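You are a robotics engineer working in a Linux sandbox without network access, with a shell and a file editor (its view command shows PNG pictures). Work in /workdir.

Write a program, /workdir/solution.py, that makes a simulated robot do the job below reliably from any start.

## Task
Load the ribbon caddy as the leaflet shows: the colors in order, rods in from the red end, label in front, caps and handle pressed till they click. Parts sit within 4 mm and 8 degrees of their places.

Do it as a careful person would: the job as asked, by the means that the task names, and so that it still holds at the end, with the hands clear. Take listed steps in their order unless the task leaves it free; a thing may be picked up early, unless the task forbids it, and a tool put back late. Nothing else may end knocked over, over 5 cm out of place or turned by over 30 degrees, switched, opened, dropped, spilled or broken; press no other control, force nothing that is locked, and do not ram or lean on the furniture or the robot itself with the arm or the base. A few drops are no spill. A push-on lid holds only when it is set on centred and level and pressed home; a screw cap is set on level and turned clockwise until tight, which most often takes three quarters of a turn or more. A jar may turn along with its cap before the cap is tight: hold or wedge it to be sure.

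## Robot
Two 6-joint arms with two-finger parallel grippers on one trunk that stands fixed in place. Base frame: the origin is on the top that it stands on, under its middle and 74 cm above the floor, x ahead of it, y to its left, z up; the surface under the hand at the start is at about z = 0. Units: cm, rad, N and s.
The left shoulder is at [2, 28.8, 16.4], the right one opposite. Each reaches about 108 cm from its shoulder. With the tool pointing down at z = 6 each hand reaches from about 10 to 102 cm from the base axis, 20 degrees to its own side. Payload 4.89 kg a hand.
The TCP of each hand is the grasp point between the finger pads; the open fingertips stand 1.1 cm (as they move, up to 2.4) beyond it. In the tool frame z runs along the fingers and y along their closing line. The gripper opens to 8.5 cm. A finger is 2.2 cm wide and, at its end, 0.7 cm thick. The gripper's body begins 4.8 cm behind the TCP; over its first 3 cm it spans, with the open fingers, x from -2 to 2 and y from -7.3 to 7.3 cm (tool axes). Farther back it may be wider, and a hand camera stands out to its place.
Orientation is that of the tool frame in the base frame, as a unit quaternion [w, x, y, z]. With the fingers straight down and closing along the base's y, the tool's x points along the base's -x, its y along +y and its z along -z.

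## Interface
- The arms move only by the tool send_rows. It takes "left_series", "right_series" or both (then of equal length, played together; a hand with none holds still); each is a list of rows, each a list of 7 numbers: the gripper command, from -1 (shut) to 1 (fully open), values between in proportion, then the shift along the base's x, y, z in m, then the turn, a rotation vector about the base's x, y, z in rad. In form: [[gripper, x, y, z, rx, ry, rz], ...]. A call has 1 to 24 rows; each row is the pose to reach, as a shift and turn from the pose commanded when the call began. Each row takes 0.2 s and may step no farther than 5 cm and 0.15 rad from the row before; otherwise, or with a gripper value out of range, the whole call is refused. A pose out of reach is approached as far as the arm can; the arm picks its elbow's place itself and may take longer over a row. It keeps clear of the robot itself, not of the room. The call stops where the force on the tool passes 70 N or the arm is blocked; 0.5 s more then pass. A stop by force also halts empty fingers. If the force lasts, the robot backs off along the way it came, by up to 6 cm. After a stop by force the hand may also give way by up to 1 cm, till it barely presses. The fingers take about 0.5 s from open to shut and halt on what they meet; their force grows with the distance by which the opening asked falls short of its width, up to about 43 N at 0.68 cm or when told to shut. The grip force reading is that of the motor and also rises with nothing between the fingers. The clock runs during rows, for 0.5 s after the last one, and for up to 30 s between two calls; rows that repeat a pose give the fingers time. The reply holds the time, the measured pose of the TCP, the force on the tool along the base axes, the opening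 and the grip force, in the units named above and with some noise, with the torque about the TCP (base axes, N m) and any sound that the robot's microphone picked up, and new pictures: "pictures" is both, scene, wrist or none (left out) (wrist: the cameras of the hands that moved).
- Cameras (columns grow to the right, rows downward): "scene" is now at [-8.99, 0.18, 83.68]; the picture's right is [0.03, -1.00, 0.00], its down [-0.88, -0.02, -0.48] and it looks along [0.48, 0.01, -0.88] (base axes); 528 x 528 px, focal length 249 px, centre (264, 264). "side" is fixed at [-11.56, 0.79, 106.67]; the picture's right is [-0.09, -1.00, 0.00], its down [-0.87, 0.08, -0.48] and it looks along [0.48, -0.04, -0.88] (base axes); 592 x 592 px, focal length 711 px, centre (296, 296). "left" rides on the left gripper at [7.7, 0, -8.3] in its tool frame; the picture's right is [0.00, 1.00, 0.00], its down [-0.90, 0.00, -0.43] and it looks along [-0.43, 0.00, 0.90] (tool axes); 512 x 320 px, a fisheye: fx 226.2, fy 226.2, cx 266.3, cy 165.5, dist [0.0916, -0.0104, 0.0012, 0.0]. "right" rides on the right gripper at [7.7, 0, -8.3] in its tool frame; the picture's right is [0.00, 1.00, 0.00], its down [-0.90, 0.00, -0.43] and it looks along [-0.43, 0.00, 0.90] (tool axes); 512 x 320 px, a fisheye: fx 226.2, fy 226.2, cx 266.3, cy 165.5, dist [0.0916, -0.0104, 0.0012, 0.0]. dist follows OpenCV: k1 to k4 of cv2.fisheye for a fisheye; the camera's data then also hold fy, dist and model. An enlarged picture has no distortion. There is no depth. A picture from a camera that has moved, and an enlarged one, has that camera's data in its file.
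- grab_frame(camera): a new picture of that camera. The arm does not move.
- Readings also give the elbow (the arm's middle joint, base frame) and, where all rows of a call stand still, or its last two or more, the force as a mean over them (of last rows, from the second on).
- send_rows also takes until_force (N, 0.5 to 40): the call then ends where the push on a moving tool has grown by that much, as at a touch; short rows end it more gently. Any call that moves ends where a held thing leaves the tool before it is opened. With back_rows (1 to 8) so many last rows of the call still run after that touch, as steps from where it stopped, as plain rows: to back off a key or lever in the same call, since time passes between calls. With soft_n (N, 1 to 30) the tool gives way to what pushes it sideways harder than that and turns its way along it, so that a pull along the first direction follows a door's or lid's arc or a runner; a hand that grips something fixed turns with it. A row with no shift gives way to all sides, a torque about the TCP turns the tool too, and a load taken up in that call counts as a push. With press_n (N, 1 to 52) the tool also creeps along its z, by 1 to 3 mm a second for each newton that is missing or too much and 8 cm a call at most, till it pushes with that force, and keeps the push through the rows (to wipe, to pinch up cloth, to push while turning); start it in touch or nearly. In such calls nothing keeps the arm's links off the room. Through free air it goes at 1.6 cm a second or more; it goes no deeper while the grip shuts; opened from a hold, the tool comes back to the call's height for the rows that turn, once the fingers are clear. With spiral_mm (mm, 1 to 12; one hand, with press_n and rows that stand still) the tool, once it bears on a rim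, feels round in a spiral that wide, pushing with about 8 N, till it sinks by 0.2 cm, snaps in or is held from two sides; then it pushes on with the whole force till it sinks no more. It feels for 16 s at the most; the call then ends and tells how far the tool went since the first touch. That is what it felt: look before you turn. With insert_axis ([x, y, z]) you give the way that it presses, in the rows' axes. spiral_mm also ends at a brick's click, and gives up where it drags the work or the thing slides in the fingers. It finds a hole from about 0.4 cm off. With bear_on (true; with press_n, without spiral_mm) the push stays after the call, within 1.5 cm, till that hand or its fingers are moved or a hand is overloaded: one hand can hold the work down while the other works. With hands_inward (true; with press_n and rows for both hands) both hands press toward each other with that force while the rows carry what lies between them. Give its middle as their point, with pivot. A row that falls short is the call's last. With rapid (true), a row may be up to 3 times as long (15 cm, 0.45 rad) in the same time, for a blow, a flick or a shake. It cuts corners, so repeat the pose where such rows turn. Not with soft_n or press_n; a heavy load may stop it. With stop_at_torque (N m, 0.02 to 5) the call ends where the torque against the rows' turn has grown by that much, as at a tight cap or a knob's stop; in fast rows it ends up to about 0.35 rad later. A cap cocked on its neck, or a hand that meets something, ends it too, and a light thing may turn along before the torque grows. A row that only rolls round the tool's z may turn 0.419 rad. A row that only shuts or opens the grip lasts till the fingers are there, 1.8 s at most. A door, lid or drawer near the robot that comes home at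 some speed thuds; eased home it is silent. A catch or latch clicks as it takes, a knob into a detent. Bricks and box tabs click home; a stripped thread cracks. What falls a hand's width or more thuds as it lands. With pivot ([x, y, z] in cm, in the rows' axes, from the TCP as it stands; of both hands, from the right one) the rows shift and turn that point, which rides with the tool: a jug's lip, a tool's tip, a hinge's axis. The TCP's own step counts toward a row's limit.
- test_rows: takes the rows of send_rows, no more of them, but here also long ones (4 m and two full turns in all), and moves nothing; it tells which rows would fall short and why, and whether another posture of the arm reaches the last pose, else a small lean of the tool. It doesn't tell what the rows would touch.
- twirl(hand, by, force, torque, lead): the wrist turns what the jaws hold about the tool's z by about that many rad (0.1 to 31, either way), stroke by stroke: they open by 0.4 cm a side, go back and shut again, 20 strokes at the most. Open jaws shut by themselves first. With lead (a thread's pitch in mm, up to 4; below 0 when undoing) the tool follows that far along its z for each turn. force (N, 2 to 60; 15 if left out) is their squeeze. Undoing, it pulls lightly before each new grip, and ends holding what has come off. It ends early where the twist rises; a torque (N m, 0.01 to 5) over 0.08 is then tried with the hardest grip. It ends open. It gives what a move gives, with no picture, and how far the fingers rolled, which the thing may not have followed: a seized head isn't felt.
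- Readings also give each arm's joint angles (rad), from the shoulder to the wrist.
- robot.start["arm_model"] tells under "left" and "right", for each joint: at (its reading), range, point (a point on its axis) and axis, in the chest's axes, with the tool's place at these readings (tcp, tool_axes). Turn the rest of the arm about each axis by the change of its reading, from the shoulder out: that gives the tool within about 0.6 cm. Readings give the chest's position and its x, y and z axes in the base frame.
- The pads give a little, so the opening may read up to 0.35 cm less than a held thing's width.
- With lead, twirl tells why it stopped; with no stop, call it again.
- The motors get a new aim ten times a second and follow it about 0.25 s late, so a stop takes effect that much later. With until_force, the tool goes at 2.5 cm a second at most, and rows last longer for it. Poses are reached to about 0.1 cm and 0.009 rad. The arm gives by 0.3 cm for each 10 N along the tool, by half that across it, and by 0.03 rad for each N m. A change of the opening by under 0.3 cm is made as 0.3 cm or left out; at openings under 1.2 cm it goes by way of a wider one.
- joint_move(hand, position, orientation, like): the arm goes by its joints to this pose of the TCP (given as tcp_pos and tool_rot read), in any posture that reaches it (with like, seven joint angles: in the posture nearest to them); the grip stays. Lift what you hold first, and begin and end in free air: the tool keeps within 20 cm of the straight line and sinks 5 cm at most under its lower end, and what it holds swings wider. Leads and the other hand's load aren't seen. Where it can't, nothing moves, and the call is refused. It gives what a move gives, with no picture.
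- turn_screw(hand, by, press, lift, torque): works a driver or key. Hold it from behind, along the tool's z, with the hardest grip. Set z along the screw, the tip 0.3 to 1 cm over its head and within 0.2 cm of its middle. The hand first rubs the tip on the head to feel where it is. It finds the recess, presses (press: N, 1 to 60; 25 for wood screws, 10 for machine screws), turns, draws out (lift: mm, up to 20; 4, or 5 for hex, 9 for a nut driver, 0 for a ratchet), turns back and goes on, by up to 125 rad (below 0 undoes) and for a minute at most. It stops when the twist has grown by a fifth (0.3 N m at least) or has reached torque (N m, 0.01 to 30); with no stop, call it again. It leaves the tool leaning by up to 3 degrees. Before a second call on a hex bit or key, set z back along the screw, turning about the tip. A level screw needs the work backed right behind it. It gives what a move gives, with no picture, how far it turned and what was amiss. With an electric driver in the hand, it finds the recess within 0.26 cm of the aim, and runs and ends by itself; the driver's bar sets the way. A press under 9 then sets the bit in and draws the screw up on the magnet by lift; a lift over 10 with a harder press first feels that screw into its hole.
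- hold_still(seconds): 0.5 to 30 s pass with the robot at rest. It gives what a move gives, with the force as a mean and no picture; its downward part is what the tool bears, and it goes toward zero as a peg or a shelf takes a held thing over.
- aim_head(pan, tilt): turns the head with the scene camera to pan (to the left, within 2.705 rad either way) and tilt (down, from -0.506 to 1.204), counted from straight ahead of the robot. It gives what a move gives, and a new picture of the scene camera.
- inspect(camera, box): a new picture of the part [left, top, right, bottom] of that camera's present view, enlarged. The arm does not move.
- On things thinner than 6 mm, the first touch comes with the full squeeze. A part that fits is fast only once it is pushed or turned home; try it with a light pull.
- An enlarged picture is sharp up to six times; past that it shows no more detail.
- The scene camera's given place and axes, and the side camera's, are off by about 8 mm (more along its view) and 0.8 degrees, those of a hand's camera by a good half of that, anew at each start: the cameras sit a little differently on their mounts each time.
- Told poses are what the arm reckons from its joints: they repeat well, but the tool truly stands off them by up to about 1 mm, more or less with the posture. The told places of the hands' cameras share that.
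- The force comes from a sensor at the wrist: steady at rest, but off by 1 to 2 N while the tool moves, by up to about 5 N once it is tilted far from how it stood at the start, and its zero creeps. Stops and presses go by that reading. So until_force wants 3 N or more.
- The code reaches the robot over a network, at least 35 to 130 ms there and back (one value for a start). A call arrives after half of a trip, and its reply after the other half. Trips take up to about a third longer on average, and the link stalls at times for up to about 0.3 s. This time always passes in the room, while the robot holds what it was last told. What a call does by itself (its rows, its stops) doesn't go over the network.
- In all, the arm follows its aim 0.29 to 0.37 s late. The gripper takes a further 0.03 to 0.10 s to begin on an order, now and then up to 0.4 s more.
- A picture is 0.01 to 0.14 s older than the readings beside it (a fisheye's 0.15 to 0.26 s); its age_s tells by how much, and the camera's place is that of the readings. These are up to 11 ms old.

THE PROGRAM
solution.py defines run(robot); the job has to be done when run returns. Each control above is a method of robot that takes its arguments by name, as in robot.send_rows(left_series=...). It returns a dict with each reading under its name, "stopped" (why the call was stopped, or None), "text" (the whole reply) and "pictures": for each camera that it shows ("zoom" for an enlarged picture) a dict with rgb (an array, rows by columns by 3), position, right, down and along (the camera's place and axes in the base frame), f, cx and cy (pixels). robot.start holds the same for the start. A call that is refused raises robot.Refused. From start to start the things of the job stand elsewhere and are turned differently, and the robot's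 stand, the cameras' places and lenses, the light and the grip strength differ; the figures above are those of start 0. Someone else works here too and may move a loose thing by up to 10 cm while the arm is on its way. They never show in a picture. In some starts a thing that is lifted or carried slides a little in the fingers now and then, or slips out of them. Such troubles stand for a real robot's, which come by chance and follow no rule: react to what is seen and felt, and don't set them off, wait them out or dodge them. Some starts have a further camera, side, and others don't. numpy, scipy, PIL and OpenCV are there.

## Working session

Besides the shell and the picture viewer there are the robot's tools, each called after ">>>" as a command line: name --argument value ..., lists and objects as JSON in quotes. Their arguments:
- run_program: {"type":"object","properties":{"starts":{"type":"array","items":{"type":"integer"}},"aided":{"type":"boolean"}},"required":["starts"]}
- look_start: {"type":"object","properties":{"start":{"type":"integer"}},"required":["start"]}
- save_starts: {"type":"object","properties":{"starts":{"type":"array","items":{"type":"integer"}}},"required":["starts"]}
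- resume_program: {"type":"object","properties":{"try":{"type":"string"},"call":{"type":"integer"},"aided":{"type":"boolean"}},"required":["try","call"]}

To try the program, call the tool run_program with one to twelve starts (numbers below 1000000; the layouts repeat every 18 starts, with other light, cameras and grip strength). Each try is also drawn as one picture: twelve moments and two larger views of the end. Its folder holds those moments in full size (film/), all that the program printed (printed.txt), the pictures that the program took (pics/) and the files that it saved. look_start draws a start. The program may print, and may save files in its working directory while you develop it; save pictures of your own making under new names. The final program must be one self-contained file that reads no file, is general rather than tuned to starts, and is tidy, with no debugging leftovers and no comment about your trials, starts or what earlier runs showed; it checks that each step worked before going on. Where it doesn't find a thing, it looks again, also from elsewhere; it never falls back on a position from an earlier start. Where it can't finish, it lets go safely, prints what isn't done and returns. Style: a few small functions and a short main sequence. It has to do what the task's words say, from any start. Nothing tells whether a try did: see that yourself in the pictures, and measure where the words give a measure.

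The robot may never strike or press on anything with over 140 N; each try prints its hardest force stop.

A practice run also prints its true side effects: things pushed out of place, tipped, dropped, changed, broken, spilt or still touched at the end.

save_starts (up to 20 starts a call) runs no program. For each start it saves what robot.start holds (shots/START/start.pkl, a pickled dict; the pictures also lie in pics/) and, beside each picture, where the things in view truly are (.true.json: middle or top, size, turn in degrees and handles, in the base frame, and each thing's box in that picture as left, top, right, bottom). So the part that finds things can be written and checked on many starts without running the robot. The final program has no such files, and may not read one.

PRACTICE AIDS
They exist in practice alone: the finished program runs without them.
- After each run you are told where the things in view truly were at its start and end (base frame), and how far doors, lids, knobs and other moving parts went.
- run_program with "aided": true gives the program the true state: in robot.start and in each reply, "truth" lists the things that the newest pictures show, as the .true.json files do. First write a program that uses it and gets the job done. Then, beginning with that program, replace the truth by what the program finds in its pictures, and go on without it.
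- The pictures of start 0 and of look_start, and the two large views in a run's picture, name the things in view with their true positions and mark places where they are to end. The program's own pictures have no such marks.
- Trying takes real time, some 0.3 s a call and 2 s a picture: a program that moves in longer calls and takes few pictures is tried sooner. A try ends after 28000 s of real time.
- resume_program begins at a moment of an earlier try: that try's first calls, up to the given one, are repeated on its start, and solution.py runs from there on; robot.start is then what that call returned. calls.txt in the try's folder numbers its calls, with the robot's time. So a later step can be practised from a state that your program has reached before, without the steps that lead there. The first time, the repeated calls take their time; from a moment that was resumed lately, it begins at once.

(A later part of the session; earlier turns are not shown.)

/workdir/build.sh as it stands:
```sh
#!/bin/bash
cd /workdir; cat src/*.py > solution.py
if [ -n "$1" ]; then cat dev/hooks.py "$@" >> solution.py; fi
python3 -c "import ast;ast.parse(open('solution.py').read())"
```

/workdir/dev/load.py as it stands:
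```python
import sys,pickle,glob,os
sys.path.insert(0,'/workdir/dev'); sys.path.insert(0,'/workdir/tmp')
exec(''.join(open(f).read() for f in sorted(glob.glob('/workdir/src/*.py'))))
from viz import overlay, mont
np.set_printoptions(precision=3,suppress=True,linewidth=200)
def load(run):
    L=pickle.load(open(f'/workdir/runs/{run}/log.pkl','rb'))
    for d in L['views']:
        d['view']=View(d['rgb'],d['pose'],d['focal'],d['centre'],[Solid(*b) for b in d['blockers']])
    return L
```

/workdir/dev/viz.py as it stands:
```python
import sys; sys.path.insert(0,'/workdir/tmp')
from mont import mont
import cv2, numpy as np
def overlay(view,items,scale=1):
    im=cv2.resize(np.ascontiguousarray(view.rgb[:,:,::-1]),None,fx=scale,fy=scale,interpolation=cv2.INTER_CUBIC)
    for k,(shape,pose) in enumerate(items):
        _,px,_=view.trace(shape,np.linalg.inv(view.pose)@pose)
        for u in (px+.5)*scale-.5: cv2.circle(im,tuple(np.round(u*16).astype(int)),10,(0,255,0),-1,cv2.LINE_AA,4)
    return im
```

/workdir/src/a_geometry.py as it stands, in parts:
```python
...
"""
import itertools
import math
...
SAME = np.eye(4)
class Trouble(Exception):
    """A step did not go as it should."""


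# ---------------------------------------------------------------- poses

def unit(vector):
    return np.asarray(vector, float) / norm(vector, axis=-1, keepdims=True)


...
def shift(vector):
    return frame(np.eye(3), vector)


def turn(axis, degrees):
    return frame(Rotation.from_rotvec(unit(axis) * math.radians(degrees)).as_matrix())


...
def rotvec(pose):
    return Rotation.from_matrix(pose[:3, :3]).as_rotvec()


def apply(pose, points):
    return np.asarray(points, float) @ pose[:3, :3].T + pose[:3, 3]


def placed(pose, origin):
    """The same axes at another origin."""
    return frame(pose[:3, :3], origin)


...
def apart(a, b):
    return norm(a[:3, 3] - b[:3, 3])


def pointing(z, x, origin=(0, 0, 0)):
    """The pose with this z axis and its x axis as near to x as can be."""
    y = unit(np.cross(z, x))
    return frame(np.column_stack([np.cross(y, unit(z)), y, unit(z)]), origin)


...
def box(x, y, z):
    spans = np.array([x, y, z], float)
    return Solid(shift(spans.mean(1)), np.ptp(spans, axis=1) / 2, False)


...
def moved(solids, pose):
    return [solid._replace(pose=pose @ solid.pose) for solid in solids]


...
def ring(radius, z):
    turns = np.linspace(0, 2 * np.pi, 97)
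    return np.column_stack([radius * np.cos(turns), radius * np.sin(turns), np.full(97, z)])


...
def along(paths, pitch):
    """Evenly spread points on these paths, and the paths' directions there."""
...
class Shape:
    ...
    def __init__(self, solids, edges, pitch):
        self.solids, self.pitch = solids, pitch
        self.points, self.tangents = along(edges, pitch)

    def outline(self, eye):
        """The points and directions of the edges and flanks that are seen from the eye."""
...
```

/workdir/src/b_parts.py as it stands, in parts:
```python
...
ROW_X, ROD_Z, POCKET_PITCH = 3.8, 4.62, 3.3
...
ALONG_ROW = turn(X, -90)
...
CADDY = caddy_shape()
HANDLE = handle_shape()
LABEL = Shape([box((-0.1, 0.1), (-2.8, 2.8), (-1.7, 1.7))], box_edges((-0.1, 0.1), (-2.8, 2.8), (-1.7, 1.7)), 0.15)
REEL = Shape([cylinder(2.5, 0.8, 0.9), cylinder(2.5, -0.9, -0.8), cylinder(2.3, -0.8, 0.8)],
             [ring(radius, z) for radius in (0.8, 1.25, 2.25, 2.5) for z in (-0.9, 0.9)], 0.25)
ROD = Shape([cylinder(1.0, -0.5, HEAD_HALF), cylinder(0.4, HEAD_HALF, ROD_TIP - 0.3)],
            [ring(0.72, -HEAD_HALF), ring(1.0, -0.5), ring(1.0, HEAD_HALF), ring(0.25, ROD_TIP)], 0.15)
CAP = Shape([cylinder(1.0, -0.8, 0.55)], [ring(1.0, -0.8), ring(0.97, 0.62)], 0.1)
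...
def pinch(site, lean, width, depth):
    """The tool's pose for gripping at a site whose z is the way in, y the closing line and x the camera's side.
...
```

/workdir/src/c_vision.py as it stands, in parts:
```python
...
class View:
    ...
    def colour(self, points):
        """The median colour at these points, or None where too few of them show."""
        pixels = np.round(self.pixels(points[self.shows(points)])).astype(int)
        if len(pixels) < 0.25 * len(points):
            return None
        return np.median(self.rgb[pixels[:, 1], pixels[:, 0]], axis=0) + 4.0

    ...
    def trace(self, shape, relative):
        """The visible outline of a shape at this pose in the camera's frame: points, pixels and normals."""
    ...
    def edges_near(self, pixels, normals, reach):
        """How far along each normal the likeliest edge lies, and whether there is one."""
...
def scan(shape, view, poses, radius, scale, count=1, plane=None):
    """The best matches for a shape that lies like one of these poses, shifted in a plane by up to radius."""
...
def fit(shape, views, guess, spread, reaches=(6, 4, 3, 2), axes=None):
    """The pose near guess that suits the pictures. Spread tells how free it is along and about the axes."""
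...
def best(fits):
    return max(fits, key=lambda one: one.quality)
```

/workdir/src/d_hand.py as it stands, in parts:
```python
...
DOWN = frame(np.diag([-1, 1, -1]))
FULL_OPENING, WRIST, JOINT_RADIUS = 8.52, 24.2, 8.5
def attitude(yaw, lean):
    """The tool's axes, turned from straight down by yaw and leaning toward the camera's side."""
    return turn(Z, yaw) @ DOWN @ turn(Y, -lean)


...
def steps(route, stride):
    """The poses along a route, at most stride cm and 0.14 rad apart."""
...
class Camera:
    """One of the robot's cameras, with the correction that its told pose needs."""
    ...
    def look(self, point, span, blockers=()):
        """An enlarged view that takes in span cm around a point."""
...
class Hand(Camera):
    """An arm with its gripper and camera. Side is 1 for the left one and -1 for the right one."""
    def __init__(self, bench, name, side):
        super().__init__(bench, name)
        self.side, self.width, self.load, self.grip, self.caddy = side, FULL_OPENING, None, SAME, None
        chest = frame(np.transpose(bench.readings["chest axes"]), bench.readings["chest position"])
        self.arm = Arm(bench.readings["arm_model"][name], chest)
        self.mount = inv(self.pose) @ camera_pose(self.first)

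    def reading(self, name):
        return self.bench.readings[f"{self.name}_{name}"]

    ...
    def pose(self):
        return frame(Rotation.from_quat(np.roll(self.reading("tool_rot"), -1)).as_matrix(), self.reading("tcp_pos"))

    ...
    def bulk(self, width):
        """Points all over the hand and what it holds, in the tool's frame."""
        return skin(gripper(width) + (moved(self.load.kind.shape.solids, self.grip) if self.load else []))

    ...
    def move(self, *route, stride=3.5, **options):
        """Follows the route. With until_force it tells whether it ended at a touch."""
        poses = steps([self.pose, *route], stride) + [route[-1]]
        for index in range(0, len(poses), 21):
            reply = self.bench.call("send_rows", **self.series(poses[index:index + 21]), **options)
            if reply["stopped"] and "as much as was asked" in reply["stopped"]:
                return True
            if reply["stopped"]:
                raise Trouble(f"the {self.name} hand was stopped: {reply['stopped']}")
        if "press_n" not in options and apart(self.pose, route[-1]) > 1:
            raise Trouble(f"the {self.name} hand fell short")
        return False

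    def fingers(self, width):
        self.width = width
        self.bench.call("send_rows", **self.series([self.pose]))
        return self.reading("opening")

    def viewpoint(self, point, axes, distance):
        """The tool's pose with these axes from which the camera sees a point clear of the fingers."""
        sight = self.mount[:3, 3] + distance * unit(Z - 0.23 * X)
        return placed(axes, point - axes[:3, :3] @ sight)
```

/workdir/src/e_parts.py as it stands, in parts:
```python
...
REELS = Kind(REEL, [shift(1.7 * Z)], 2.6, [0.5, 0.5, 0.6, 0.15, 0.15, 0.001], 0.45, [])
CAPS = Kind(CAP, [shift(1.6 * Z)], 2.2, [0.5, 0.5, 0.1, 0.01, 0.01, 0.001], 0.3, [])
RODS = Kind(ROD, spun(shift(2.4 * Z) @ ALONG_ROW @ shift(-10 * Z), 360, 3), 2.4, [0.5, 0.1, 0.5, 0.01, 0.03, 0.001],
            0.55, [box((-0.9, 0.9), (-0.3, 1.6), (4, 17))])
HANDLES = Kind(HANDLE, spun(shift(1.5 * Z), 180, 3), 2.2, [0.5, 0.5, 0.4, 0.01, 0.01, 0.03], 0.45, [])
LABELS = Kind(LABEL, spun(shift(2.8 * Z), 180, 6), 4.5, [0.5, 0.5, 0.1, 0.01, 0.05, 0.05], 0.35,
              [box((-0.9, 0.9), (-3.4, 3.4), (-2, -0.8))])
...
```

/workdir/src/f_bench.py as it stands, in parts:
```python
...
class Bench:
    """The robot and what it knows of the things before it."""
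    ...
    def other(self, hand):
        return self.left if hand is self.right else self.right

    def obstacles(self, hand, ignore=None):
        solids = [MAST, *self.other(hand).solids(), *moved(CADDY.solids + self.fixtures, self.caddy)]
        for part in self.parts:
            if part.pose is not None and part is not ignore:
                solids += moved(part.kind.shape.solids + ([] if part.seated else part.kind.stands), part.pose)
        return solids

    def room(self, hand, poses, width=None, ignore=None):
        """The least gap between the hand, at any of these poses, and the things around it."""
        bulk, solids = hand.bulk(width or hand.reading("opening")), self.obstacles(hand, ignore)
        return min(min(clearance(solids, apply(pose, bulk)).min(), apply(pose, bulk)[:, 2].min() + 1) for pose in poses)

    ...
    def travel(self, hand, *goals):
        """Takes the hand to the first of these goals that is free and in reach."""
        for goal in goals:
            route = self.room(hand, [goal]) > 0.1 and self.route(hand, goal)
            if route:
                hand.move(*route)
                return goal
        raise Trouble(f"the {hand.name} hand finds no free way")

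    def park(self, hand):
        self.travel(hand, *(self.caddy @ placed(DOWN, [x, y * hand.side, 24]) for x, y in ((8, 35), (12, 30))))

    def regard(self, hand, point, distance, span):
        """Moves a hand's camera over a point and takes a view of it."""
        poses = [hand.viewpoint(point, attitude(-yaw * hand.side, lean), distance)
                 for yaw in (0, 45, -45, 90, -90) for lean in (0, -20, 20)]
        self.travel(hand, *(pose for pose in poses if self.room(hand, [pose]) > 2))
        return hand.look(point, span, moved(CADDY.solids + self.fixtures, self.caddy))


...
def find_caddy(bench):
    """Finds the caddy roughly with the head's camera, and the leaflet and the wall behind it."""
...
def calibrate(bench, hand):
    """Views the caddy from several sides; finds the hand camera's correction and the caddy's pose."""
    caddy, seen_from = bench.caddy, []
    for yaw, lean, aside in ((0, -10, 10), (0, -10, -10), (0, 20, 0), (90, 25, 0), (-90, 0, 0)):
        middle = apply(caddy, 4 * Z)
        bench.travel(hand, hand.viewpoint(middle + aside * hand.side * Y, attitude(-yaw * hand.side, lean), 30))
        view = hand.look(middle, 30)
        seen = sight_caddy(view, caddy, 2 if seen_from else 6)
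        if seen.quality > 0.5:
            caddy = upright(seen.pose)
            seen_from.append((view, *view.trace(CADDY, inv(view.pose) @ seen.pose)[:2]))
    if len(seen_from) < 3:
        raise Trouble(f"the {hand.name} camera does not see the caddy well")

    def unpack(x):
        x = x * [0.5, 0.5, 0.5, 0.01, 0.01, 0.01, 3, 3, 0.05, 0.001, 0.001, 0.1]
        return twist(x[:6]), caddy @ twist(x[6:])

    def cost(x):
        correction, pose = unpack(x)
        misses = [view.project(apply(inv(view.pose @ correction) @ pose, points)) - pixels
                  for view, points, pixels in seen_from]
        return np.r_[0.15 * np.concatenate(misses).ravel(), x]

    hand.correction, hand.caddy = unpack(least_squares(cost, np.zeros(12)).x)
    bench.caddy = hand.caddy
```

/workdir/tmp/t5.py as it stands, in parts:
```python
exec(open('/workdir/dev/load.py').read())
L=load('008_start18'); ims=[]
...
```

View /workdir/tmp/m.png

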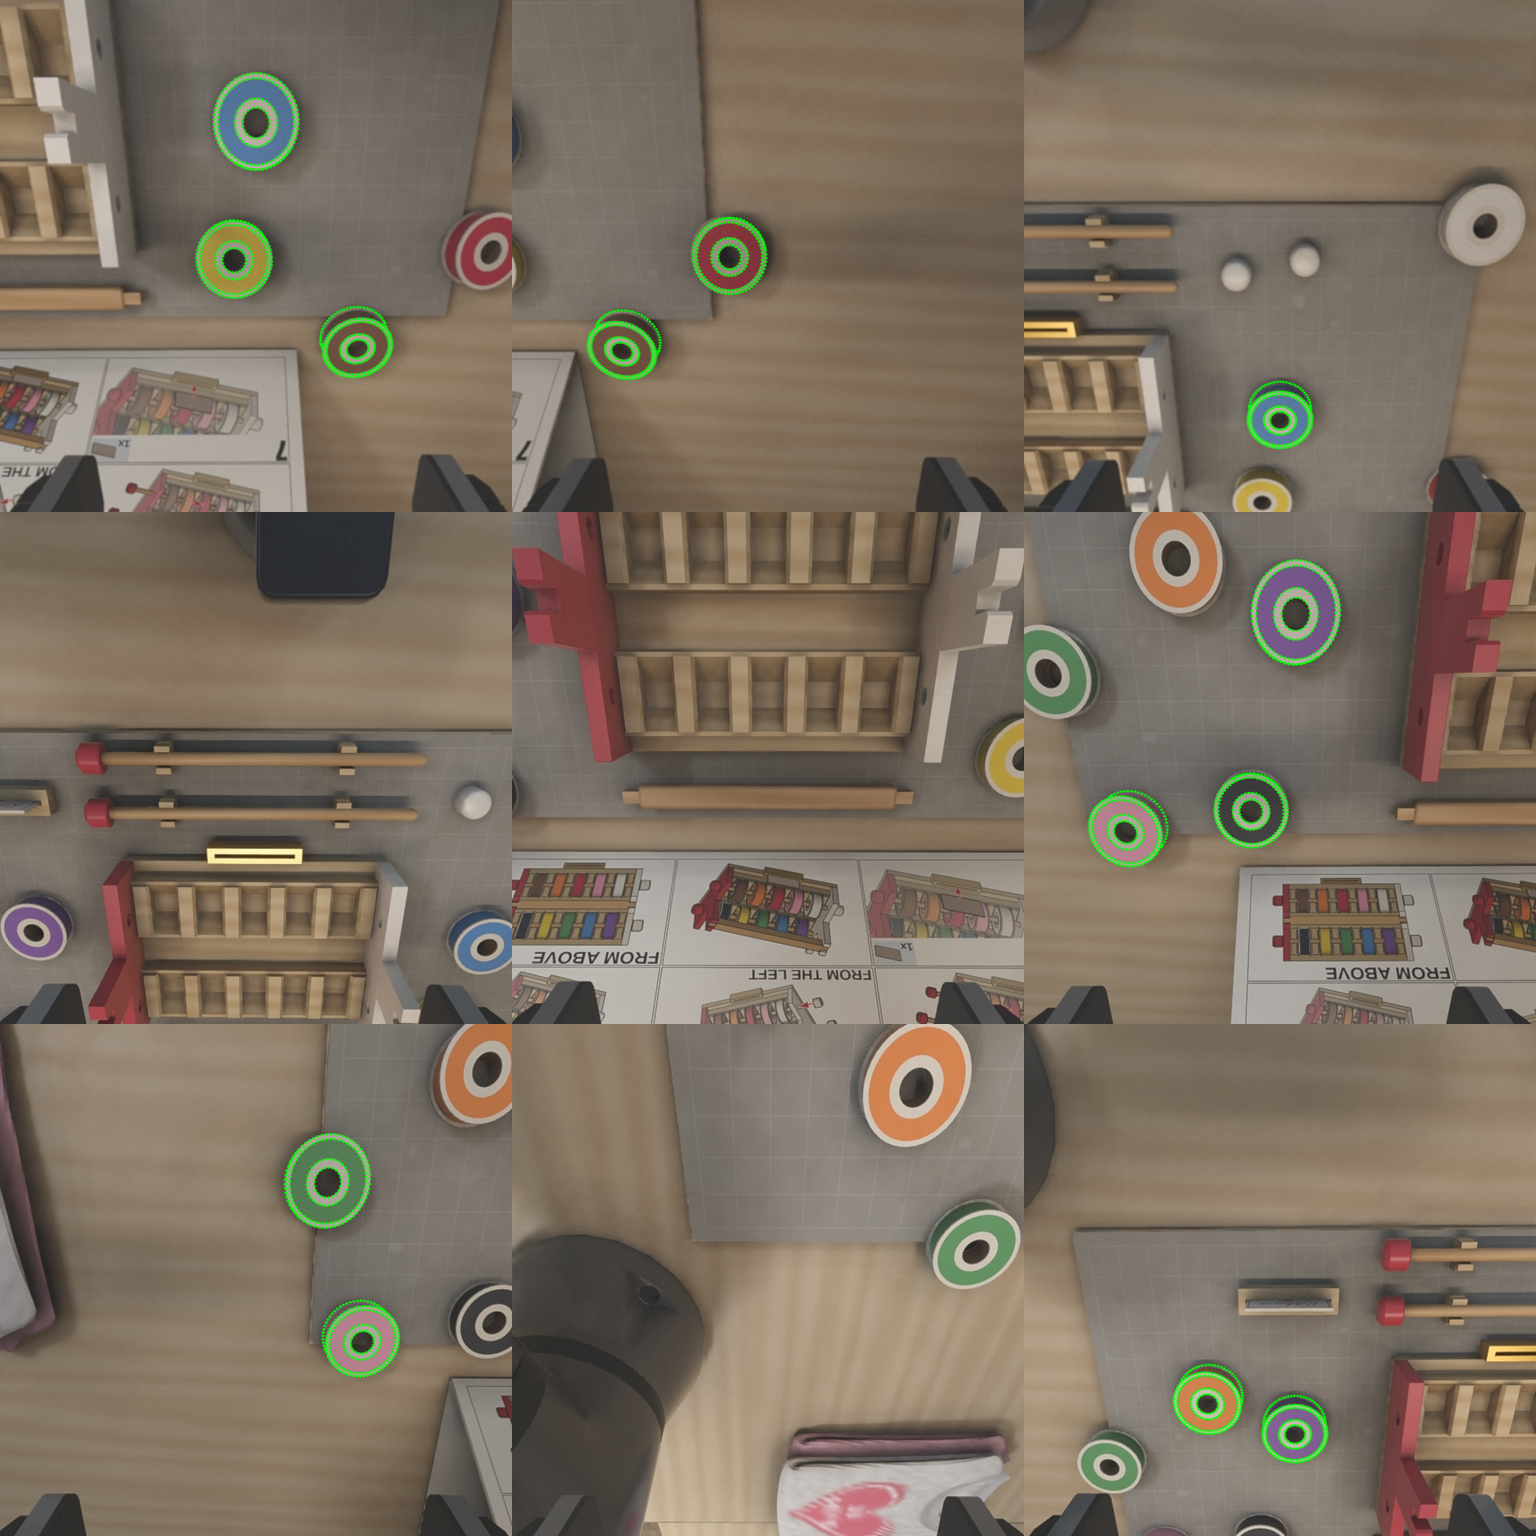

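```bash
cd /workdir && cat > tmp/t4.py <<'EOF'
exec(open('/workdir/dev/load.py').read())
K={'reel':(REELS,5),'cap':(CAPS,5),'headed':(RODS,3),'handle':(HANDLES,3),'label':(LABELS,3)}
def qdir(v,shape,pose):
    _,px,n=v.trace(shape,inv(v.pose)@pose)
    if len(px)<10: return 0
    off,found=v.edges_near(px,n,2); w=found*np.exp(-(off/1.2)**2)
    import scipy.linalg as sl
    return sl.eigh((n.T*w)@n,n.T@n+3*np.eye(2))[0][0]
rows={n:[] for n in K}
for r in sys.argv[1:]:
    L=load(r)
    for d in L['views']:
        if d['tag']!='tile': continue
        v=d['view']
        for n,(k,c) in K.items():
            o=shift([*d['point'][:2],0]); R=scan(k.shape,v,[o@x for x in k.rests],12,0.1,c,o@shift(k.top*Z))
            tt=[t for t in L['truth'] if n in t['name']]
            for g in R:
                if g.quality<.15: continue
                s=fit(k.shape,[v],g.pose,k.spread)
                p=apply(s.pose,10.4*Z) if n=='headed' else s.pose[:3,3]
                e=min(norm(p-t['centre']) for t in tt)
                def col(P):
                    c=v.colour(apply(s.pose,P)); return np.full(3,np.nan) if c is None else c
                if n=='cap': a,b=col(np.vstack([ring(.2,.8),ring(.5,.8)])),col(ring(1.7,-.8))
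                elif n=='headed': a,b=col(ring(.3,0)),col(np.linspace(2*Z,20*Z,30))
                elif n=='handle': a,b=col(np.linspace([0,-8,.7],[0,8,.7],30)),col(np.vstack([np.linspace([x,-8,-.7],[x,8,-.7],30) for x in(-1.8,1.8)]))
                elif n=='label': a,b=col(np.linspace([0,-2.6,1.7],[0,2.6,1.7],30)),col(np.vstack([np.linspace([x,-3,-.8],[x,3,-.8],30) for x in(-.7,.7)]))
                else: a=b=np.ones(3)
                rows[n].append([e,g.quality,s.quality,qdir(v,k.shape,s.pose),a[1]/a[0],a[2]/a[0],b[1]/b[0],b[2]/b[0],a[2]/b[2]])
pickle.dump(rows,open('tmp/rows.pkl','wb'))
for n,R in rows.items():
    R=np.array(R); print(n,'err rough fit dir aG aB bG bB ratio'); T=R[R[:,0]<1.2]; F=R[R[:,0]>=1.2]
    print(T[np.argsort(T[:,3])][:8].round(2)); print('false'); print(F[np.argsort(-F[:,3])][:8].round(2))
EOF
python3 tmp/t4.py 008_start18 008_start24 008_start29 008_start22
```

```text
reel err rough fit dir aG aB bG bB ratio
[[1.15 0.22 0.2  0.18 1.   1.   1.   1.   1.  ]
 [1.17 0.27 0.26 0.24 1.   1.   1.   1.   1.  ]
 [0.35 0.45 0.29 0.28 1.   1.   1.   1.   1.  ]
 [0.31 0.44 0.3  0.31 1.   1.   1.   1.   1.  ]
 [0.21 0.53 0.35 0.33 1.   1.   1.   1.   1.  ]
 [0.33 0.56 0.37 0.39 1.   1.   1.   1.   1.  ]
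 [1.13 0.54 0.51 0.46 1.   1.   1.   1.   1.  ]
 [0.52 0.75 0.53 0.52 1.   1.   1.   1.   1.  ]]
false
[[12.64  0.36  0.37  0.57  1.    1.    1.    1.    1.  ]
 [11.76  0.35  0.38  0.56  1.    1.    1.    1.    1.  ]
 [ 9.68  0.29  0.39  0.5   1.    1.    1.    1.    1.  ]
 [12.33  0.29  0.44  0.47  1.    1.    1.    1.    1.  ]
 [10.86  0.37  0.38  0.47  1.    1.    1.    1.    1.  ]
 [14.91  0.3   0.4   0.43  1.    1.    1.    1.    1.  ]
 [10.9   0.29  0.39  0.41  1.    1.    1.    1.    1.  ]
 [16.02  0.28  0.39  0.4   1.    1.    1.    1.    1.  ]]
cap err rough fit dir aG aB bG bB ratio
[[0.1  0.74 0.59 0.61 0.94 0.87 0.93 0.85 1.66]
 [0.13 0.74 0.58 0.64 0.94 0.88 0.93 0.86 1.68]
 [0.04 0.76 0.7  0.79 0.9  0.81 0.88 0.78 1.67]
 [0.06 0.76 0.76 0.84 0.91 0.82 0.88 0.78 1.72]]
false
[[25.4   0.53  0.51  0.51  0.49  0.5   0.91  0.83  0.89]
 [25.75  0.57  0.47  0.5   0.43  0.47  0.91  0.82  0.85]
 [25.38  0.58  0.46  0.5   0.43  0.47  0.88  0.79  0.87]
 [25.98  0.48  0.5   0.5   0.43  0.45  0.87  0.76  0.84]
 [27.05  0.47  0.5   0.5   0.47  0.5   0.9   0.82  0.89]
 [49.77  0.68  0.43  0.47  0.84  0.73  0.68  0.75  0.32]
 [27.79  0.71  0.53  0.47  0.84  0.73  0.38  0.41  0.59]
 [25.38  0.56  0.45  0.46  0.45  0.48  0.9   0.8   0.91]]
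headed err rough fit dir aG aB bG bB ratio
[[0.12 0.74 0.78 0.57 0.44 0.49 0.81 0.61 0.8 ]
 [0.07 0.75 0.8  0.6  0.44 0.48 0.81 0.6  0.77]
 [0.15 0.74 0.69 0.6  0.44 0.48 0.82 0.62 0.71]
 [0.16 0.73 0.73 0.6  0.45 0.5  0.82 0.63 0.77]
 [0.28 0.74 0.83 0.62 0.42 0.44 0.77 0.57 0.75]
 [0.14 0.75 0.7  0.62 0.41 0.45 0.82 0.6  0.8 ]
 [0.32 0.75 0.68 0.63 0.42 0.46 0.82 0.61 0.8 ]
 [0.08 0.74 0.73 0.64 0.42 0.45 0.78 0.59 0.75]]
false
[[ 9.43  0.43  0.6   0.62   nan   nan  0.82  0.62   nan]
 [26.68  0.44  0.58  0.6    nan   nan  0.94  0.87   nan]
 [34.85  0.57  0.48  0.5    nan   nan  0.77  0.58   nan]
 [27.02  0.5   0.54  0.48   nan   nan  0.92  0.87   nan]
 [17.48  0.53  0.55  0.47   nan   nan  0.8   0.61   nan]
 [27.02  0.52  0.49  0.44   nan   nan  0.96  0.92   nan]
 [17.47  0.52  0.5   0.44   nan   nan  0.84  0.66   nan]
 [17.65  0.53  0.56  0.43   nan   nan  0.83  0.64   nan]]
handle err rough fit dir aG aB bG bB ratio
[[1.13 0.58 0.56 0.29 0.75 0.56 0.84 0.72 1.05]
 [0.86 0.65 0.61 0.34 0.75 0.55 0.86 0.73 1.06]
 [1.02 0.66 0.67 0.36 0.77 0.57 0.89 0.77 1.02]
 [0.97 0.63 0.65 0.38 0.78 0.59 0.89 0.79 0.97]
 [0.78 0.67 0.66 0.39 0.8  0.6  0.9  0.8  1.01]]
false
[[10.35  0.51  0.46  0.47  0.94  0.87  0.86  0.69  1.38]
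 [16.77  0.63  0.62  0.47  0.85  0.66  0.9   0.8   1.01]
 [16.76  0.65  0.74  0.42  0.87  0.71  0.91  0.83  0.95]
 [35.57  0.44  0.42  0.36  0.91  0.81  0.9   0.77  1.02]
 [32.65  0.44  0.34  0.35  0.91  0.82  0.84  0.72  1.  ]
 [12.1   0.55  0.55  0.34  0.91  0.86  0.83  0.66  1.3 ]
 [32.62  0.35  0.43  0.33  0.91  0.86  0.89  0.81  1.01]
 [28.43  0.43  0.52  0.32  0.89  0.78  0.87  0.7   0.96]]
label err rough fit dir aG aB bG bB ratio
[[0.38 0.76 0.77 0.17 0.85 0.68 0.86 0.68 1.09]
 [0.38 0.75 0.78 0.2  0.87 0.7  0.88 0.73 1.26]
 [0.14 0.72 0.84 0.37 0.9  0.81 0.83 0.67 1.43]
 [0.17 0.68 0.69 0.4  0.95 0.89 0.88 0.73 1.71]]
false
[[10.63  0.73  0.74  0.71   nan   nan   nan   nan   nan]
 [29.09  0.77  0.65  0.64   nan   nan   nan   nan   nan]
 [28.9   0.8   0.65  0.54   nan   nan   nan   nan   nan]
 [12.12  0.74  0.65  0.52  0.83  0.64  0.92  0.79  0.83]
 [11.09  0.64  0.5   0.49  0.86  0.7   0.93  0.87  0.72]
 [17.88  0.8   0.47  0.49  1.    0.88  0.84  0.66  4.  ]
 [12.66  0.7   0.68  0.46  0.83  0.64  0.85  0.71  0.94]
 [18.01  0.77  0.44  0.46  0.82  0.66  0.76  0.46  1.92]]
```

```bash
cd /workdir && cat > src/e_parts.py <<'EOF'
# ---------------------------------------------------------------- telling the parts apart

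Kind = namedtuple("Kind", "shape rests top span spread identify stands")

# Each ribbon's colour as a share of the white of its reel's hub.
RIBBONS = {"black": (0.38, 0.39, 0.43), "yellow": (1.0, 0.92, 0.44), "green": (0.49, 0.75, 0.55),
           "blue": (0.47, 0.69, 1.0), "purple": (0.65, 0.52, 0.88), "brown": (0.62, 0.5, 0.45),
           "orange": (1.02, 0.67, 0.46), "red": (0.89, 0.4, 0.49), "pink": (1.05, 0.78, 0.92),
           "white": (1.05, 1.07, 1.12)}


def is_pale(colour):
    return colour[2] / colour[0] > 0.72


def is_wood(colour):
    return colour[1] / colour[0] > 0.65 and colour[2] / colour[0] < 0.7


def name_reel(view, pose):
    face = math.copysign(0.9, apply(inv(pose), view.pose[:3, 3])[2])
    band, hub, bore = (view.colour(apply(pose, ring(radius, face))) for radius in (1.75, 1.03, 0.4))
    misses = {colour: norm(np.log(band / hub / shares)) for colour, shares in RIBBONS.items()}
    colour = min(misses, key=misses.get)
    return misses[colour] < 0.25 and is_pale(hub) and bore[2] < 0.8 * hub[2] and f"{colour} reel"


def name_cap(view, pose):
    top, around = view.colour(apply(pose, ring(0.4, 0.6))), view.colour(apply(placed(SAME, pose[:3, 3]), ring(1.8, 0)))
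    return is_pale(top) and top[2] > 1.25 * around[2] and "cap"


def name_rod(view, pose):
    head, shaft = view.colour(apply(pose, ring(0.3, 0))), view.colour(apply(pose, np.linspace(2 * Z, 20 * Z)))
    return head[1] < 0.6 * head[0] and is_wood(shaft) and "rod"


def name_handle(view, pose):
    return all(is_wood(view.colour(apply(pose, np.linspace(0 * Y, end * Y)))) for end in (-9, 9)) and "handle"


def name_label(view, pose):
    return is_pale(view.colour(apply(pose, np.linspace([0, -2.5, 1], [0, 2.5, 1])))) and "label"


def spun(pose, period, pitch):
    return [turn(Z, degrees) @ pose for degrees in np.arange(0, period, pitch)]


REELS = Kind(REEL, [shift(1.7 * Z), *spun(shift(1.5 * Z) @ turn(X, 14), 360, 45)], 2.5, 14,
             [0.5, 0.5, 0.4, 0.15, 0.15, 0.001], name_reel, [])
CAPS = Kind(CAP, [shift(1.6 * Z)], 2.2, 10, [0.5, 0.5, 0.05, 0.01, 0.01, 0.001], name_cap, [])
RODS = Kind(ROD, spun(shift(2.4 * Z) @ ALONG_ROW @ shift(-10 * Z), 360, 3), 2.4, 30,
            [0.5, 0.1, 0.5, 0.01, 0.03, 0.001], name_rod, [box((-0.9, 0.9), (-0.3, 1.6), (4, 17))])
HANDLES = Kind(HANDLE, spun(shift(1.5 * Z), 180, 3), 2.2, 28, [0.5, 0.5, 0.4, 0.01, 0.01, 0.03], name_handle, [])
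LABELS = Kind(LABEL, spun(shift(2.8 * Z), 180, 6), 3.5, 14, [0.5, 0.5, 0.1, 0.01, 0.05, 0.05], name_label,
              [box((-0.9, 0.9), (-3.4, 3.4), (-2, -0.8))])


class Part:
    """A part of the kit. Its pose is None while it is held or lost; place is where to look for it first."""

    def __init__(self, name, kind):
        self.name, self.kind, self.pose, self.place, self.seated = name, kind, None, None, False


def sightings(view, kind, centre, radius, count):
    """The names and poses of the parts of a kind that lie within radius of a point, the clearest first."""
    origin = shift([*centre[:2], 0])
    roughs = scan(kind.shape, view, [origin @ rest for rest in kind.rests], radius, 0.1, count,
                  origin @ shift(kind.top * Z))
    fits = [fit(kind.shape, [view], rough.pose, kind.spread) for rough in roughs if rough.quality > 0.35]
    fits.sort(key=lambda one: -one.quality)
    named = [(kind.identify(view, one.pose), one.pose) for one in fits if one.quality > 0.45]
    return [(name, pose) for name, pose in named if name]


EOF
python3 - <<'EOF'
p='/workdir/src/c_vision.py'; s=open(p).read()
s=s.replace('''"""The median colour at these points, or None where too few of them show."""''','''"""The median colour at these points; not a number where too few of them show."""''').replace("len(points):\n            return None","len(points):\n            return np.full(3, np.nan)")
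open(p,'w').write(s)
p='/workdir/src/d_hand.py'; s=open(p).read()
s=s.replace('''        self.side, self.width, self.load, self.grip, self.caddy = side, FULL_OPENING, None, SAME, None
''','''        self.side, self.width, self.caddy = side, FULL_OPENING, None
        self.load, self.grip, self.held_width = None, SAME, 0
''')
s=s.replace('''    def viewpoint(self''','''    def back_off(self, distance):
        self.move(self.pose @ shift(-distance * Z))

    def lift(self, distance):
        self.move(shift(distance * Z) @ self.pose)

    def push(self, goal, force=4):
        """Moves toward a goal until it meets this force; gives the distance that is left."""
        way = unit((goal - self.pose)[:3, 3])
        self.move(goal, stride=0.5, until_force=force)
        return (goal - self.pose)[:3, 3] @ way

    def grasp(self, part, pose, width):
        """Shuts on a part that is this wide and lies at this pose."""
        before = self.width
        if not width - 0.45 < self.fingers(0) < width + 0.4:
            self.fingers(before)
            raise Trouble(f"the {self.name} hand missed the {part.name}")
        self.load, self.grip, self.held_width, part.pose = part, inv(self.pose) @ pose, width, None

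    def release(self, opening):
        self.load.pose, self.load = self.pose @ self.grip, None
        self.fingers(opening)

    def viewpoint(self''')
s=s.replace('''                raise Trouble(f"the {self.name} hand was stopped: {reply['stopped']}")
''','''                raise Trouble(f"the {self.name} hand was stopped: {reply['stopped']}")
''')
open(p,'w').write(s)
EOF
cat > src/g_taking.py <<'EOF'
# ---------------------------------------------------------------- finding and taking parts

Grip = namedtuple("Grip", "pose width opening")
STANDOFF = 7

# Places around the caddy that cover the mat, and those that cover the table beyond it.
NEAR_TILES = [(9, 18), (9, 35), (-11, 35), (-11, 18), (9, -18), (9, -35), (-11, -35), (-11, -18)]
FAR_TILES = [(-12, 0), (8, 0), (24, 32), (24, -32), (9, 50), (-8, 50), (9, -50), (-8, -50), (-26, 18), (-26, -18)]


def nearer_hand(bench, point):
    return bench.left if apply(inv(bench.caddy), point)[1] > 3 else bench.right


def note(bench, name, pose):
    """Enters a sighting: it is a known part seen again, or a missing one."""
    loose = [part for part in bench.parts if part.name == name and not part.seated and not bench.holder(part)]
    again = [part for part in loose if part.pose is not None and (len(loose) == 1 or apart(part.pose, pose) < 2)]
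    for part in (again or [part for part in loose if part.pose is None])[:1]:
        part.pose, part.place = pose, pose[:3, 3]


def survey(bench, point, kinds, hand=None):
    """Looks down at the table around a point and notes the parts of these kinds."""
    view = bench.regard(hand or nearer_hand(bench, point), point, 32, 34)
    for kind in kinds:
        for name, pose in sightings(view, kind, point, 12, 6):
            note(bench, name, pose)


def search(bench, part):
    """Looks for a part until it is found, beginning where it is likeliest."""
    tiles = [apply(bench.caddy, [x, y, 2]) for x, y in NEAR_TILES + FAR_TILES]
    if part.place is not None:
        tiles = [np.array([*part.place[:2], 2]), *sorted(tiles, key=lambda tile: norm(tile - part.place))]
    for tile in tiles:
        with contextlib.suppress(NoWay):
            survey(bench, tile, [part.kind])
        if part.pose is not None:
            return
    raise Trouble(f"the {part.name} is nowhere to be seen")


def examine(bench, hand, part):
    """Takes a close look at a part; tells whether it still lies where it was last seen."""
    before, middle, part.pose = part.pose, apply(part.pose, part.kind.shape.middle), None
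    view = hand.look(middle, part.kind.span, moved(CADDY.solids, bench.caddy))
    for name, pose in sightings(view, part.kind, middle, 1.7, 1):
        if name == part.name:
            part.pose, part.place = pose, middle
    return part.pose is not None


def approach(bench, hand, part, grips):
    """Brings the open hand before a part, for the first of the grips that is free and in reach."""
    for margin in (0.8, 0.4, 0.1):
        for grip in grips(hand, part.pose):
            before = grip.pose @ shift(-STANDOFF * Z)
            if margin < bench.room(hand, steps([before, grip.pose], 2), grip.opening, part):
                route = bench.route(hand, before, grip.pose)
                if route:
                    hand.width = grip.opening
                    hand.move(*route)
                    return grip
    raise NoWay(f"there is no free way to grip the {part.name}")


def take(bench, part, grips, hand=None):
    """Finds a part, grips it in one of the given ways and lifts it; gives the hand that holds it."""
    if bench.holder(part):
        return bench.holder(part)
    for _ in range(3):
        if part.pose is None:
            search(bench, part)
        taker = hand or nearer_hand(bench, part.pose[:3, 3])
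        approach(bench, taker, part, grips)
        if examine(bench, taker, part):
            break
    else:
        raise Trouble(f"the {part.name} is not clear from close by")
    grip = approach(bench, taker, part, grips)
    try:
        short = taker.push(grip.pose, 5)
        if short > 0.6:
            raise Trouble(f"the {taker.name} hand met something on its way to the {part.name}")
        if short > 0.15:
            taker.back_off(0.15)
        taker.grasp(part, part.pose, grip.width)
    except Trouble:
        taker.back_off(STANDOFF)
        raise
    taker.lift(5)
    return taker


def check_load(hand):
    """Looks at what a hand holds and corrects where it sits between the fingers."""
    shape, guess = hand.load.kind.shape, hand.pose @ hand.grip
    view = hand.look(guess[:3, 3], hand.load.kind.span * 0.7)
    plane = pointing(view.pose[:3, 3] - guess[:3, 3], hand.pose[:3, 0], guess[:3, 3])
    pivot = placed(hand.pose, guess[:3, 3])
    poses = [shift(depth * plane[:3, 2]) @ pivot @ turn(Y, degrees) @ inv(pivot) @ guess
             for depth in (-0.8, -0.4, 0, 0.4, 0.8) for degrees in range(-24, 25, 6)]
    starts = [guess, scan(shape, view, poses, 1.5, 0.05, plane=plane)[0].pose]
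    seen = best(fit(shape, [view], start, [0.4, 0.1, 0.4, 0.03, 0.1, 0.03], axes=hand.pose) for start in starts)
    if seen.quality < 0.3:
        raise Trouble(f"the {hand.load.name} is not clear in the {hand.name} hand")
    hand.grip = inv(hand.pose) @ seen.pose


def feel_in(hand, goals, way, slack, force=4):
    """Pushes along way toward each goal in turn, until the hand gets within slack of one."""
    for index, goal in enumerate(goals):
        if index:
            retreat = shift(-0.3 * way) @ hand.pose
            hand.move(retreat, shift(way * (way @ (retreat - goal)[:3, 3])) @ goal)
        if hand.push(shift(slack * way) @ goal, force) < 2 * slack:
            return
    raise Trouble(f"the {hand.load.name} does not go in")


EOF
cat > src/h_reels.py <<'EOF'
# ---------------------------------------------------------------- reels

def rim_grips(hand, pose):
    """The ways to take a lying reel by its rim, the handiest first."""
    way_in = -pose[:3, 2] * np.sign(pose[2, 2])
    choices = [(yaw, lean) for yaw in range(-135, 136, 15) for lean in (0, 15, 30)]
    for yaw, lean in sorted(choices, key=lambda choice: abs(choice[0] - 75) + 12 * choice[1]):
        site = pointing(way_in, attitude(-yaw * hand.side, 0)[:3, 0], pose[:3, 3])
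        yield Grip(pinch(site, lean, 5, 0.6), 5, 6.6)


def hand_over(bench, giver):
    """Passes a reel that is held by its rim to the other hand, which takes it by its faces."""
    reel, taker = giver.load, bench.other(giver)

    def site():
        return pointing(giver.grip[:3, 2] * np.sign(giver.grip[2, 2]), X, giver.grip[:3, 3])

    lean = math.degrees(rotvec(site())[1])
    meetings = [bench.caddy @ shift([x, 22 * giver.side, z]) @ attitude(-90 * giver.side, 45 - lean / 2)
                for x in (2, 6) for z in (12, 15, 18)]
    poses = [meeting @ inv(site()) for meeting in meetings]
    bench.travel(giver, *(pose for pose in poses if bench.room(giver, [pose]) > 2))
    check_load(giver)
    meeting = giver.pose @ site()
    grip = pinch(pointing(meeting[:3, 0], -giver.side * meeting[:3, 1], meeting[:3, 3]), 0, 1.8, -1.0)
    taker.width = 3.6
    bench.travel(taker, grip @ shift(-5 * Z))
    try:
        if taker.push(grip, 6) > 0.4:
            raise Trouble(f"the {taker.name} hand met something on its way to the {reel.name}")
        taker.grasp(reel, giver.pose @ giver.grip, 1.8)
    except Trouble:
        taker.back_off(5)
        raise
    giver.load = None
    giver.fingers(6.8)
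    giver.back_off(7)
    return taker


def seat_reel(bench, reel):
    index = bench.reels.index(reel)
    seat = shift([ROW_X if index < 5 else -ROW_X, (index % 5 - 2) * POCKET_PITCH, ROD_Z])
    hand = take(bench, reel, rim_grips)
    if hand.held_width > 3:
        hand = hand_over(bench, hand)

    def goal(aside=0):
        return hand.caddy @ shift(aside * Y) @ seat @ DOWN @ shift(-hand.grip[:3, 3] * (1, 0, 1))

    bench.travel(hand, shift(6 * Z) @ goal())
    check_load(hand)
    hand.move(shift(6 * Z) @ goal(), shift(2.5 * Z) @ goal())
    try:
        feel_in(hand, [goal(aside) for aside in (0, 0.15, -0.15, 0.3, -0.3, 0)], -Z, 0.4)
        hand.release(2.5)
    finally:
        hand.lift(6)
    check_seat(hand, reel, hand.caddy @ seat @ ALONG_ROW)


def check_seat(hand, part, seat):
    """Looks whether a part sits in its place."""
    view = hand.look(seat[:3, 3], part.kind.span, moved(CADDY.solids, hand.caddy))
    seen = fit(part.kind.shape, [view], seat, [0.3, 0.3, 0.3, 0.05, 0.05, 0.001])
    print("seat", part.name, seen.quality, (inv(seat) @ seen.pose)[:3, 3], rotvec(inv(seat) @ seen.pose))
    part.pose, part.seated = seat, True


EOF
python3 - <<'EOF'
p='/workdir/src/a_geometry.py'; s=open(p).read()
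s=s.replace("import itertools","import contextlib\nimport itertools")
s=s.replace('''    """A step did not go as it should."""
''','''    """A step did not go as it should."""


class NoWay(Trouble):
    """A pose can't be reached through free air."""
''')
s=s.replace('''        self.points, self.tangents = along(edges, pitch)
''','''        self.points, self.tangents = along(edges, pitch)
        self.middle = (self.points.min(0) + self.points.max(0)) / 2
''')
open(p,'w').write(s)
p='/workdir/src/f_bench.py'; s=open(p).read()
s=s.replace('raise Trouble(f"the {hand.name} hand finds no free way")','raise NoWay(f"the {hand.name} hand finds no free way")')
s=s.replace('''    def obstacles(self''','''    def holder(self, part):
        return next((hand for hand in self.hands if hand.load is part), None)

    def obstacles(self''')
s=s.replace("((0, -10, 10), (0, -10, -10), (0, 20, 0), (90, 25, 0), (-90, 0, 0))","((0, -10, 10), (0, -10, -10), (0, 10, 0), (90, 25, 0), (-90, 0, 0))")
s=s.replace('''        bench.travel(hand, hand.viewpoint(middle + aside * hand.side * Y, attitude(-yaw * hand.side, lean), 30))
''','''        with contextlib.suppress(NoWay):
            bench.travel(hand, hand.viewpoint(middle + aside * hand.side * Y, attitude(-yaw * hand.side, lean), 30))
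''')
s=s.replace("hand.bulk(width or hand.reading(\"opening\"))","hand.bulk(width or max(hand.width, hand.reading(\"opening\")))")
open(p,'w').write(s)
EOF
cat > dev/hooks.py <<'EOF'

# ================= development hooks
import pickle as _pickle, inspect as _inspect, traceback as _tb
_LOG=[]; _TAG=['']; _N=[0]; _B=[None]
np.set_printoptions(precision=2,suppress=True,linewidth=200)
_look=Camera.look
def _truth(b):
    T=b.readings.get('truth'); return T['things'] if isinstance(T,dict) else T
def _look2(self,point,span,blockers=()):
    v=_look(self,point,span,blockers); b=self.bench
    _LOG.append(dict(tag=_inspect.stack()[1].function,step=_TAG[0],call=_N[0],cam=self.name,rgb=v.rgb,pose=v.pose,focal=v.focal,centre=v.centre,blockers=[tuple(x) for x in v.blockers],point=np.array(point),
        truth=_truth(b),tools={h.name:h.pose for h in b.hands},grips={h.name:h.grip for h in b.hands},openings={h.name:h.reading('opening') for h in b.hands},caddy=getattr(self,'caddy',None),time=b.readings['time_s'],corr=self.correction))
    return v
Camera.look=_look2
_call=Bench.call
def _call2(self,control,**k):
    _N[0]+=1; _B[0]=self
    r=_call(self,control,**k)
    snd=[(a,r[a]) for a in r if 'sound' in a or 'heard' in a]
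    if snd: print('  [%d] sound'%_N[0],snd)
    if r.get('stopped') and 'as much as' not in r['stopped']: print('  [%d] stopped'%_N[0],r['stopped'])
    return r
Bench.call=_call2
def _state(b):
    return dict(caddy=b.caddy,fixtures=[tuple(x) for x in b.fixtures],parts=[(p.pose,p.place,p.seated) for p in b.parts],call=_N[0],
        hands=[dict(correction=h.correction,caddy=h.caddy,width=h.width,grip=h.grip,held_width=h.held_width,mount=h.mount,load=b.parts.index(h.load) if h.load else None) for h in b.hands])
_STATES={}
def _mark(b,name):
    _TAG[0]=name; _STATES[name]=_state(b); print('== %s call %d t %.0f'%(name,_N[0],b.readings['time_s']))
def _save(b,robot):
    st={k:v for k,v in robot.start.items()}
    _pickle.dump(dict(views=_LOG,caddy=b.caddy,states=_STATES,start=st,truth=_truth(b)),open('log.pkl','wb'))
def _wrap(name,after):
    f=globals()[name]
    def g(*a,**k):
        r=f(*a,**k); after(r,*a,**k); return r
    globals()[name]=g
_cl=check_load
def check_load(hand,*a,**k):
    g=hand.grip; r=_cl(hand,*a,**k); print('  load',hand.name,'moved',(hand.grip-g)[:3,3],np.degrees(rotvec(hand.grip@inv(g))),'at',hand.grip[:3,3]); return r
_push=Hand.push
def _push2(self,goal,*a,**k):
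    r=_push(self,goal,*a,**k); print('  [%d] push'%_N[0],self.name,'left %.2f'%r,'F',np.array(self.reading('wrist_force'))); return r
Hand.push=_push2
EOF
cat > dev/reels.py <<'EOF'
def run(robot):
    b=Bench(robot)
    try:
        find_caddy(b)
        for h in b.hands: b.park(h)
        for h in b.hands:
            calibrate(b,h); print(h.name,h.caddy[:3,3],rotvec(h.caddy)*100)
            for x,y in NEAR_TILES:
                if y*h.side>0: survey(b,apply(b.caddy,[x,y,2]),[REELS,CAPS])
            b.park(h)
        print('missing',[p.name for p in b.parts if p.pose is None])
        for r in b.reels:
            _mark(b,r.name); seat_reel(b,r)
        _mark(b,'rods')
    finally: _save(b,robot)
EOF
./build.sh dev/reels.py
```

```text
(no output)
```

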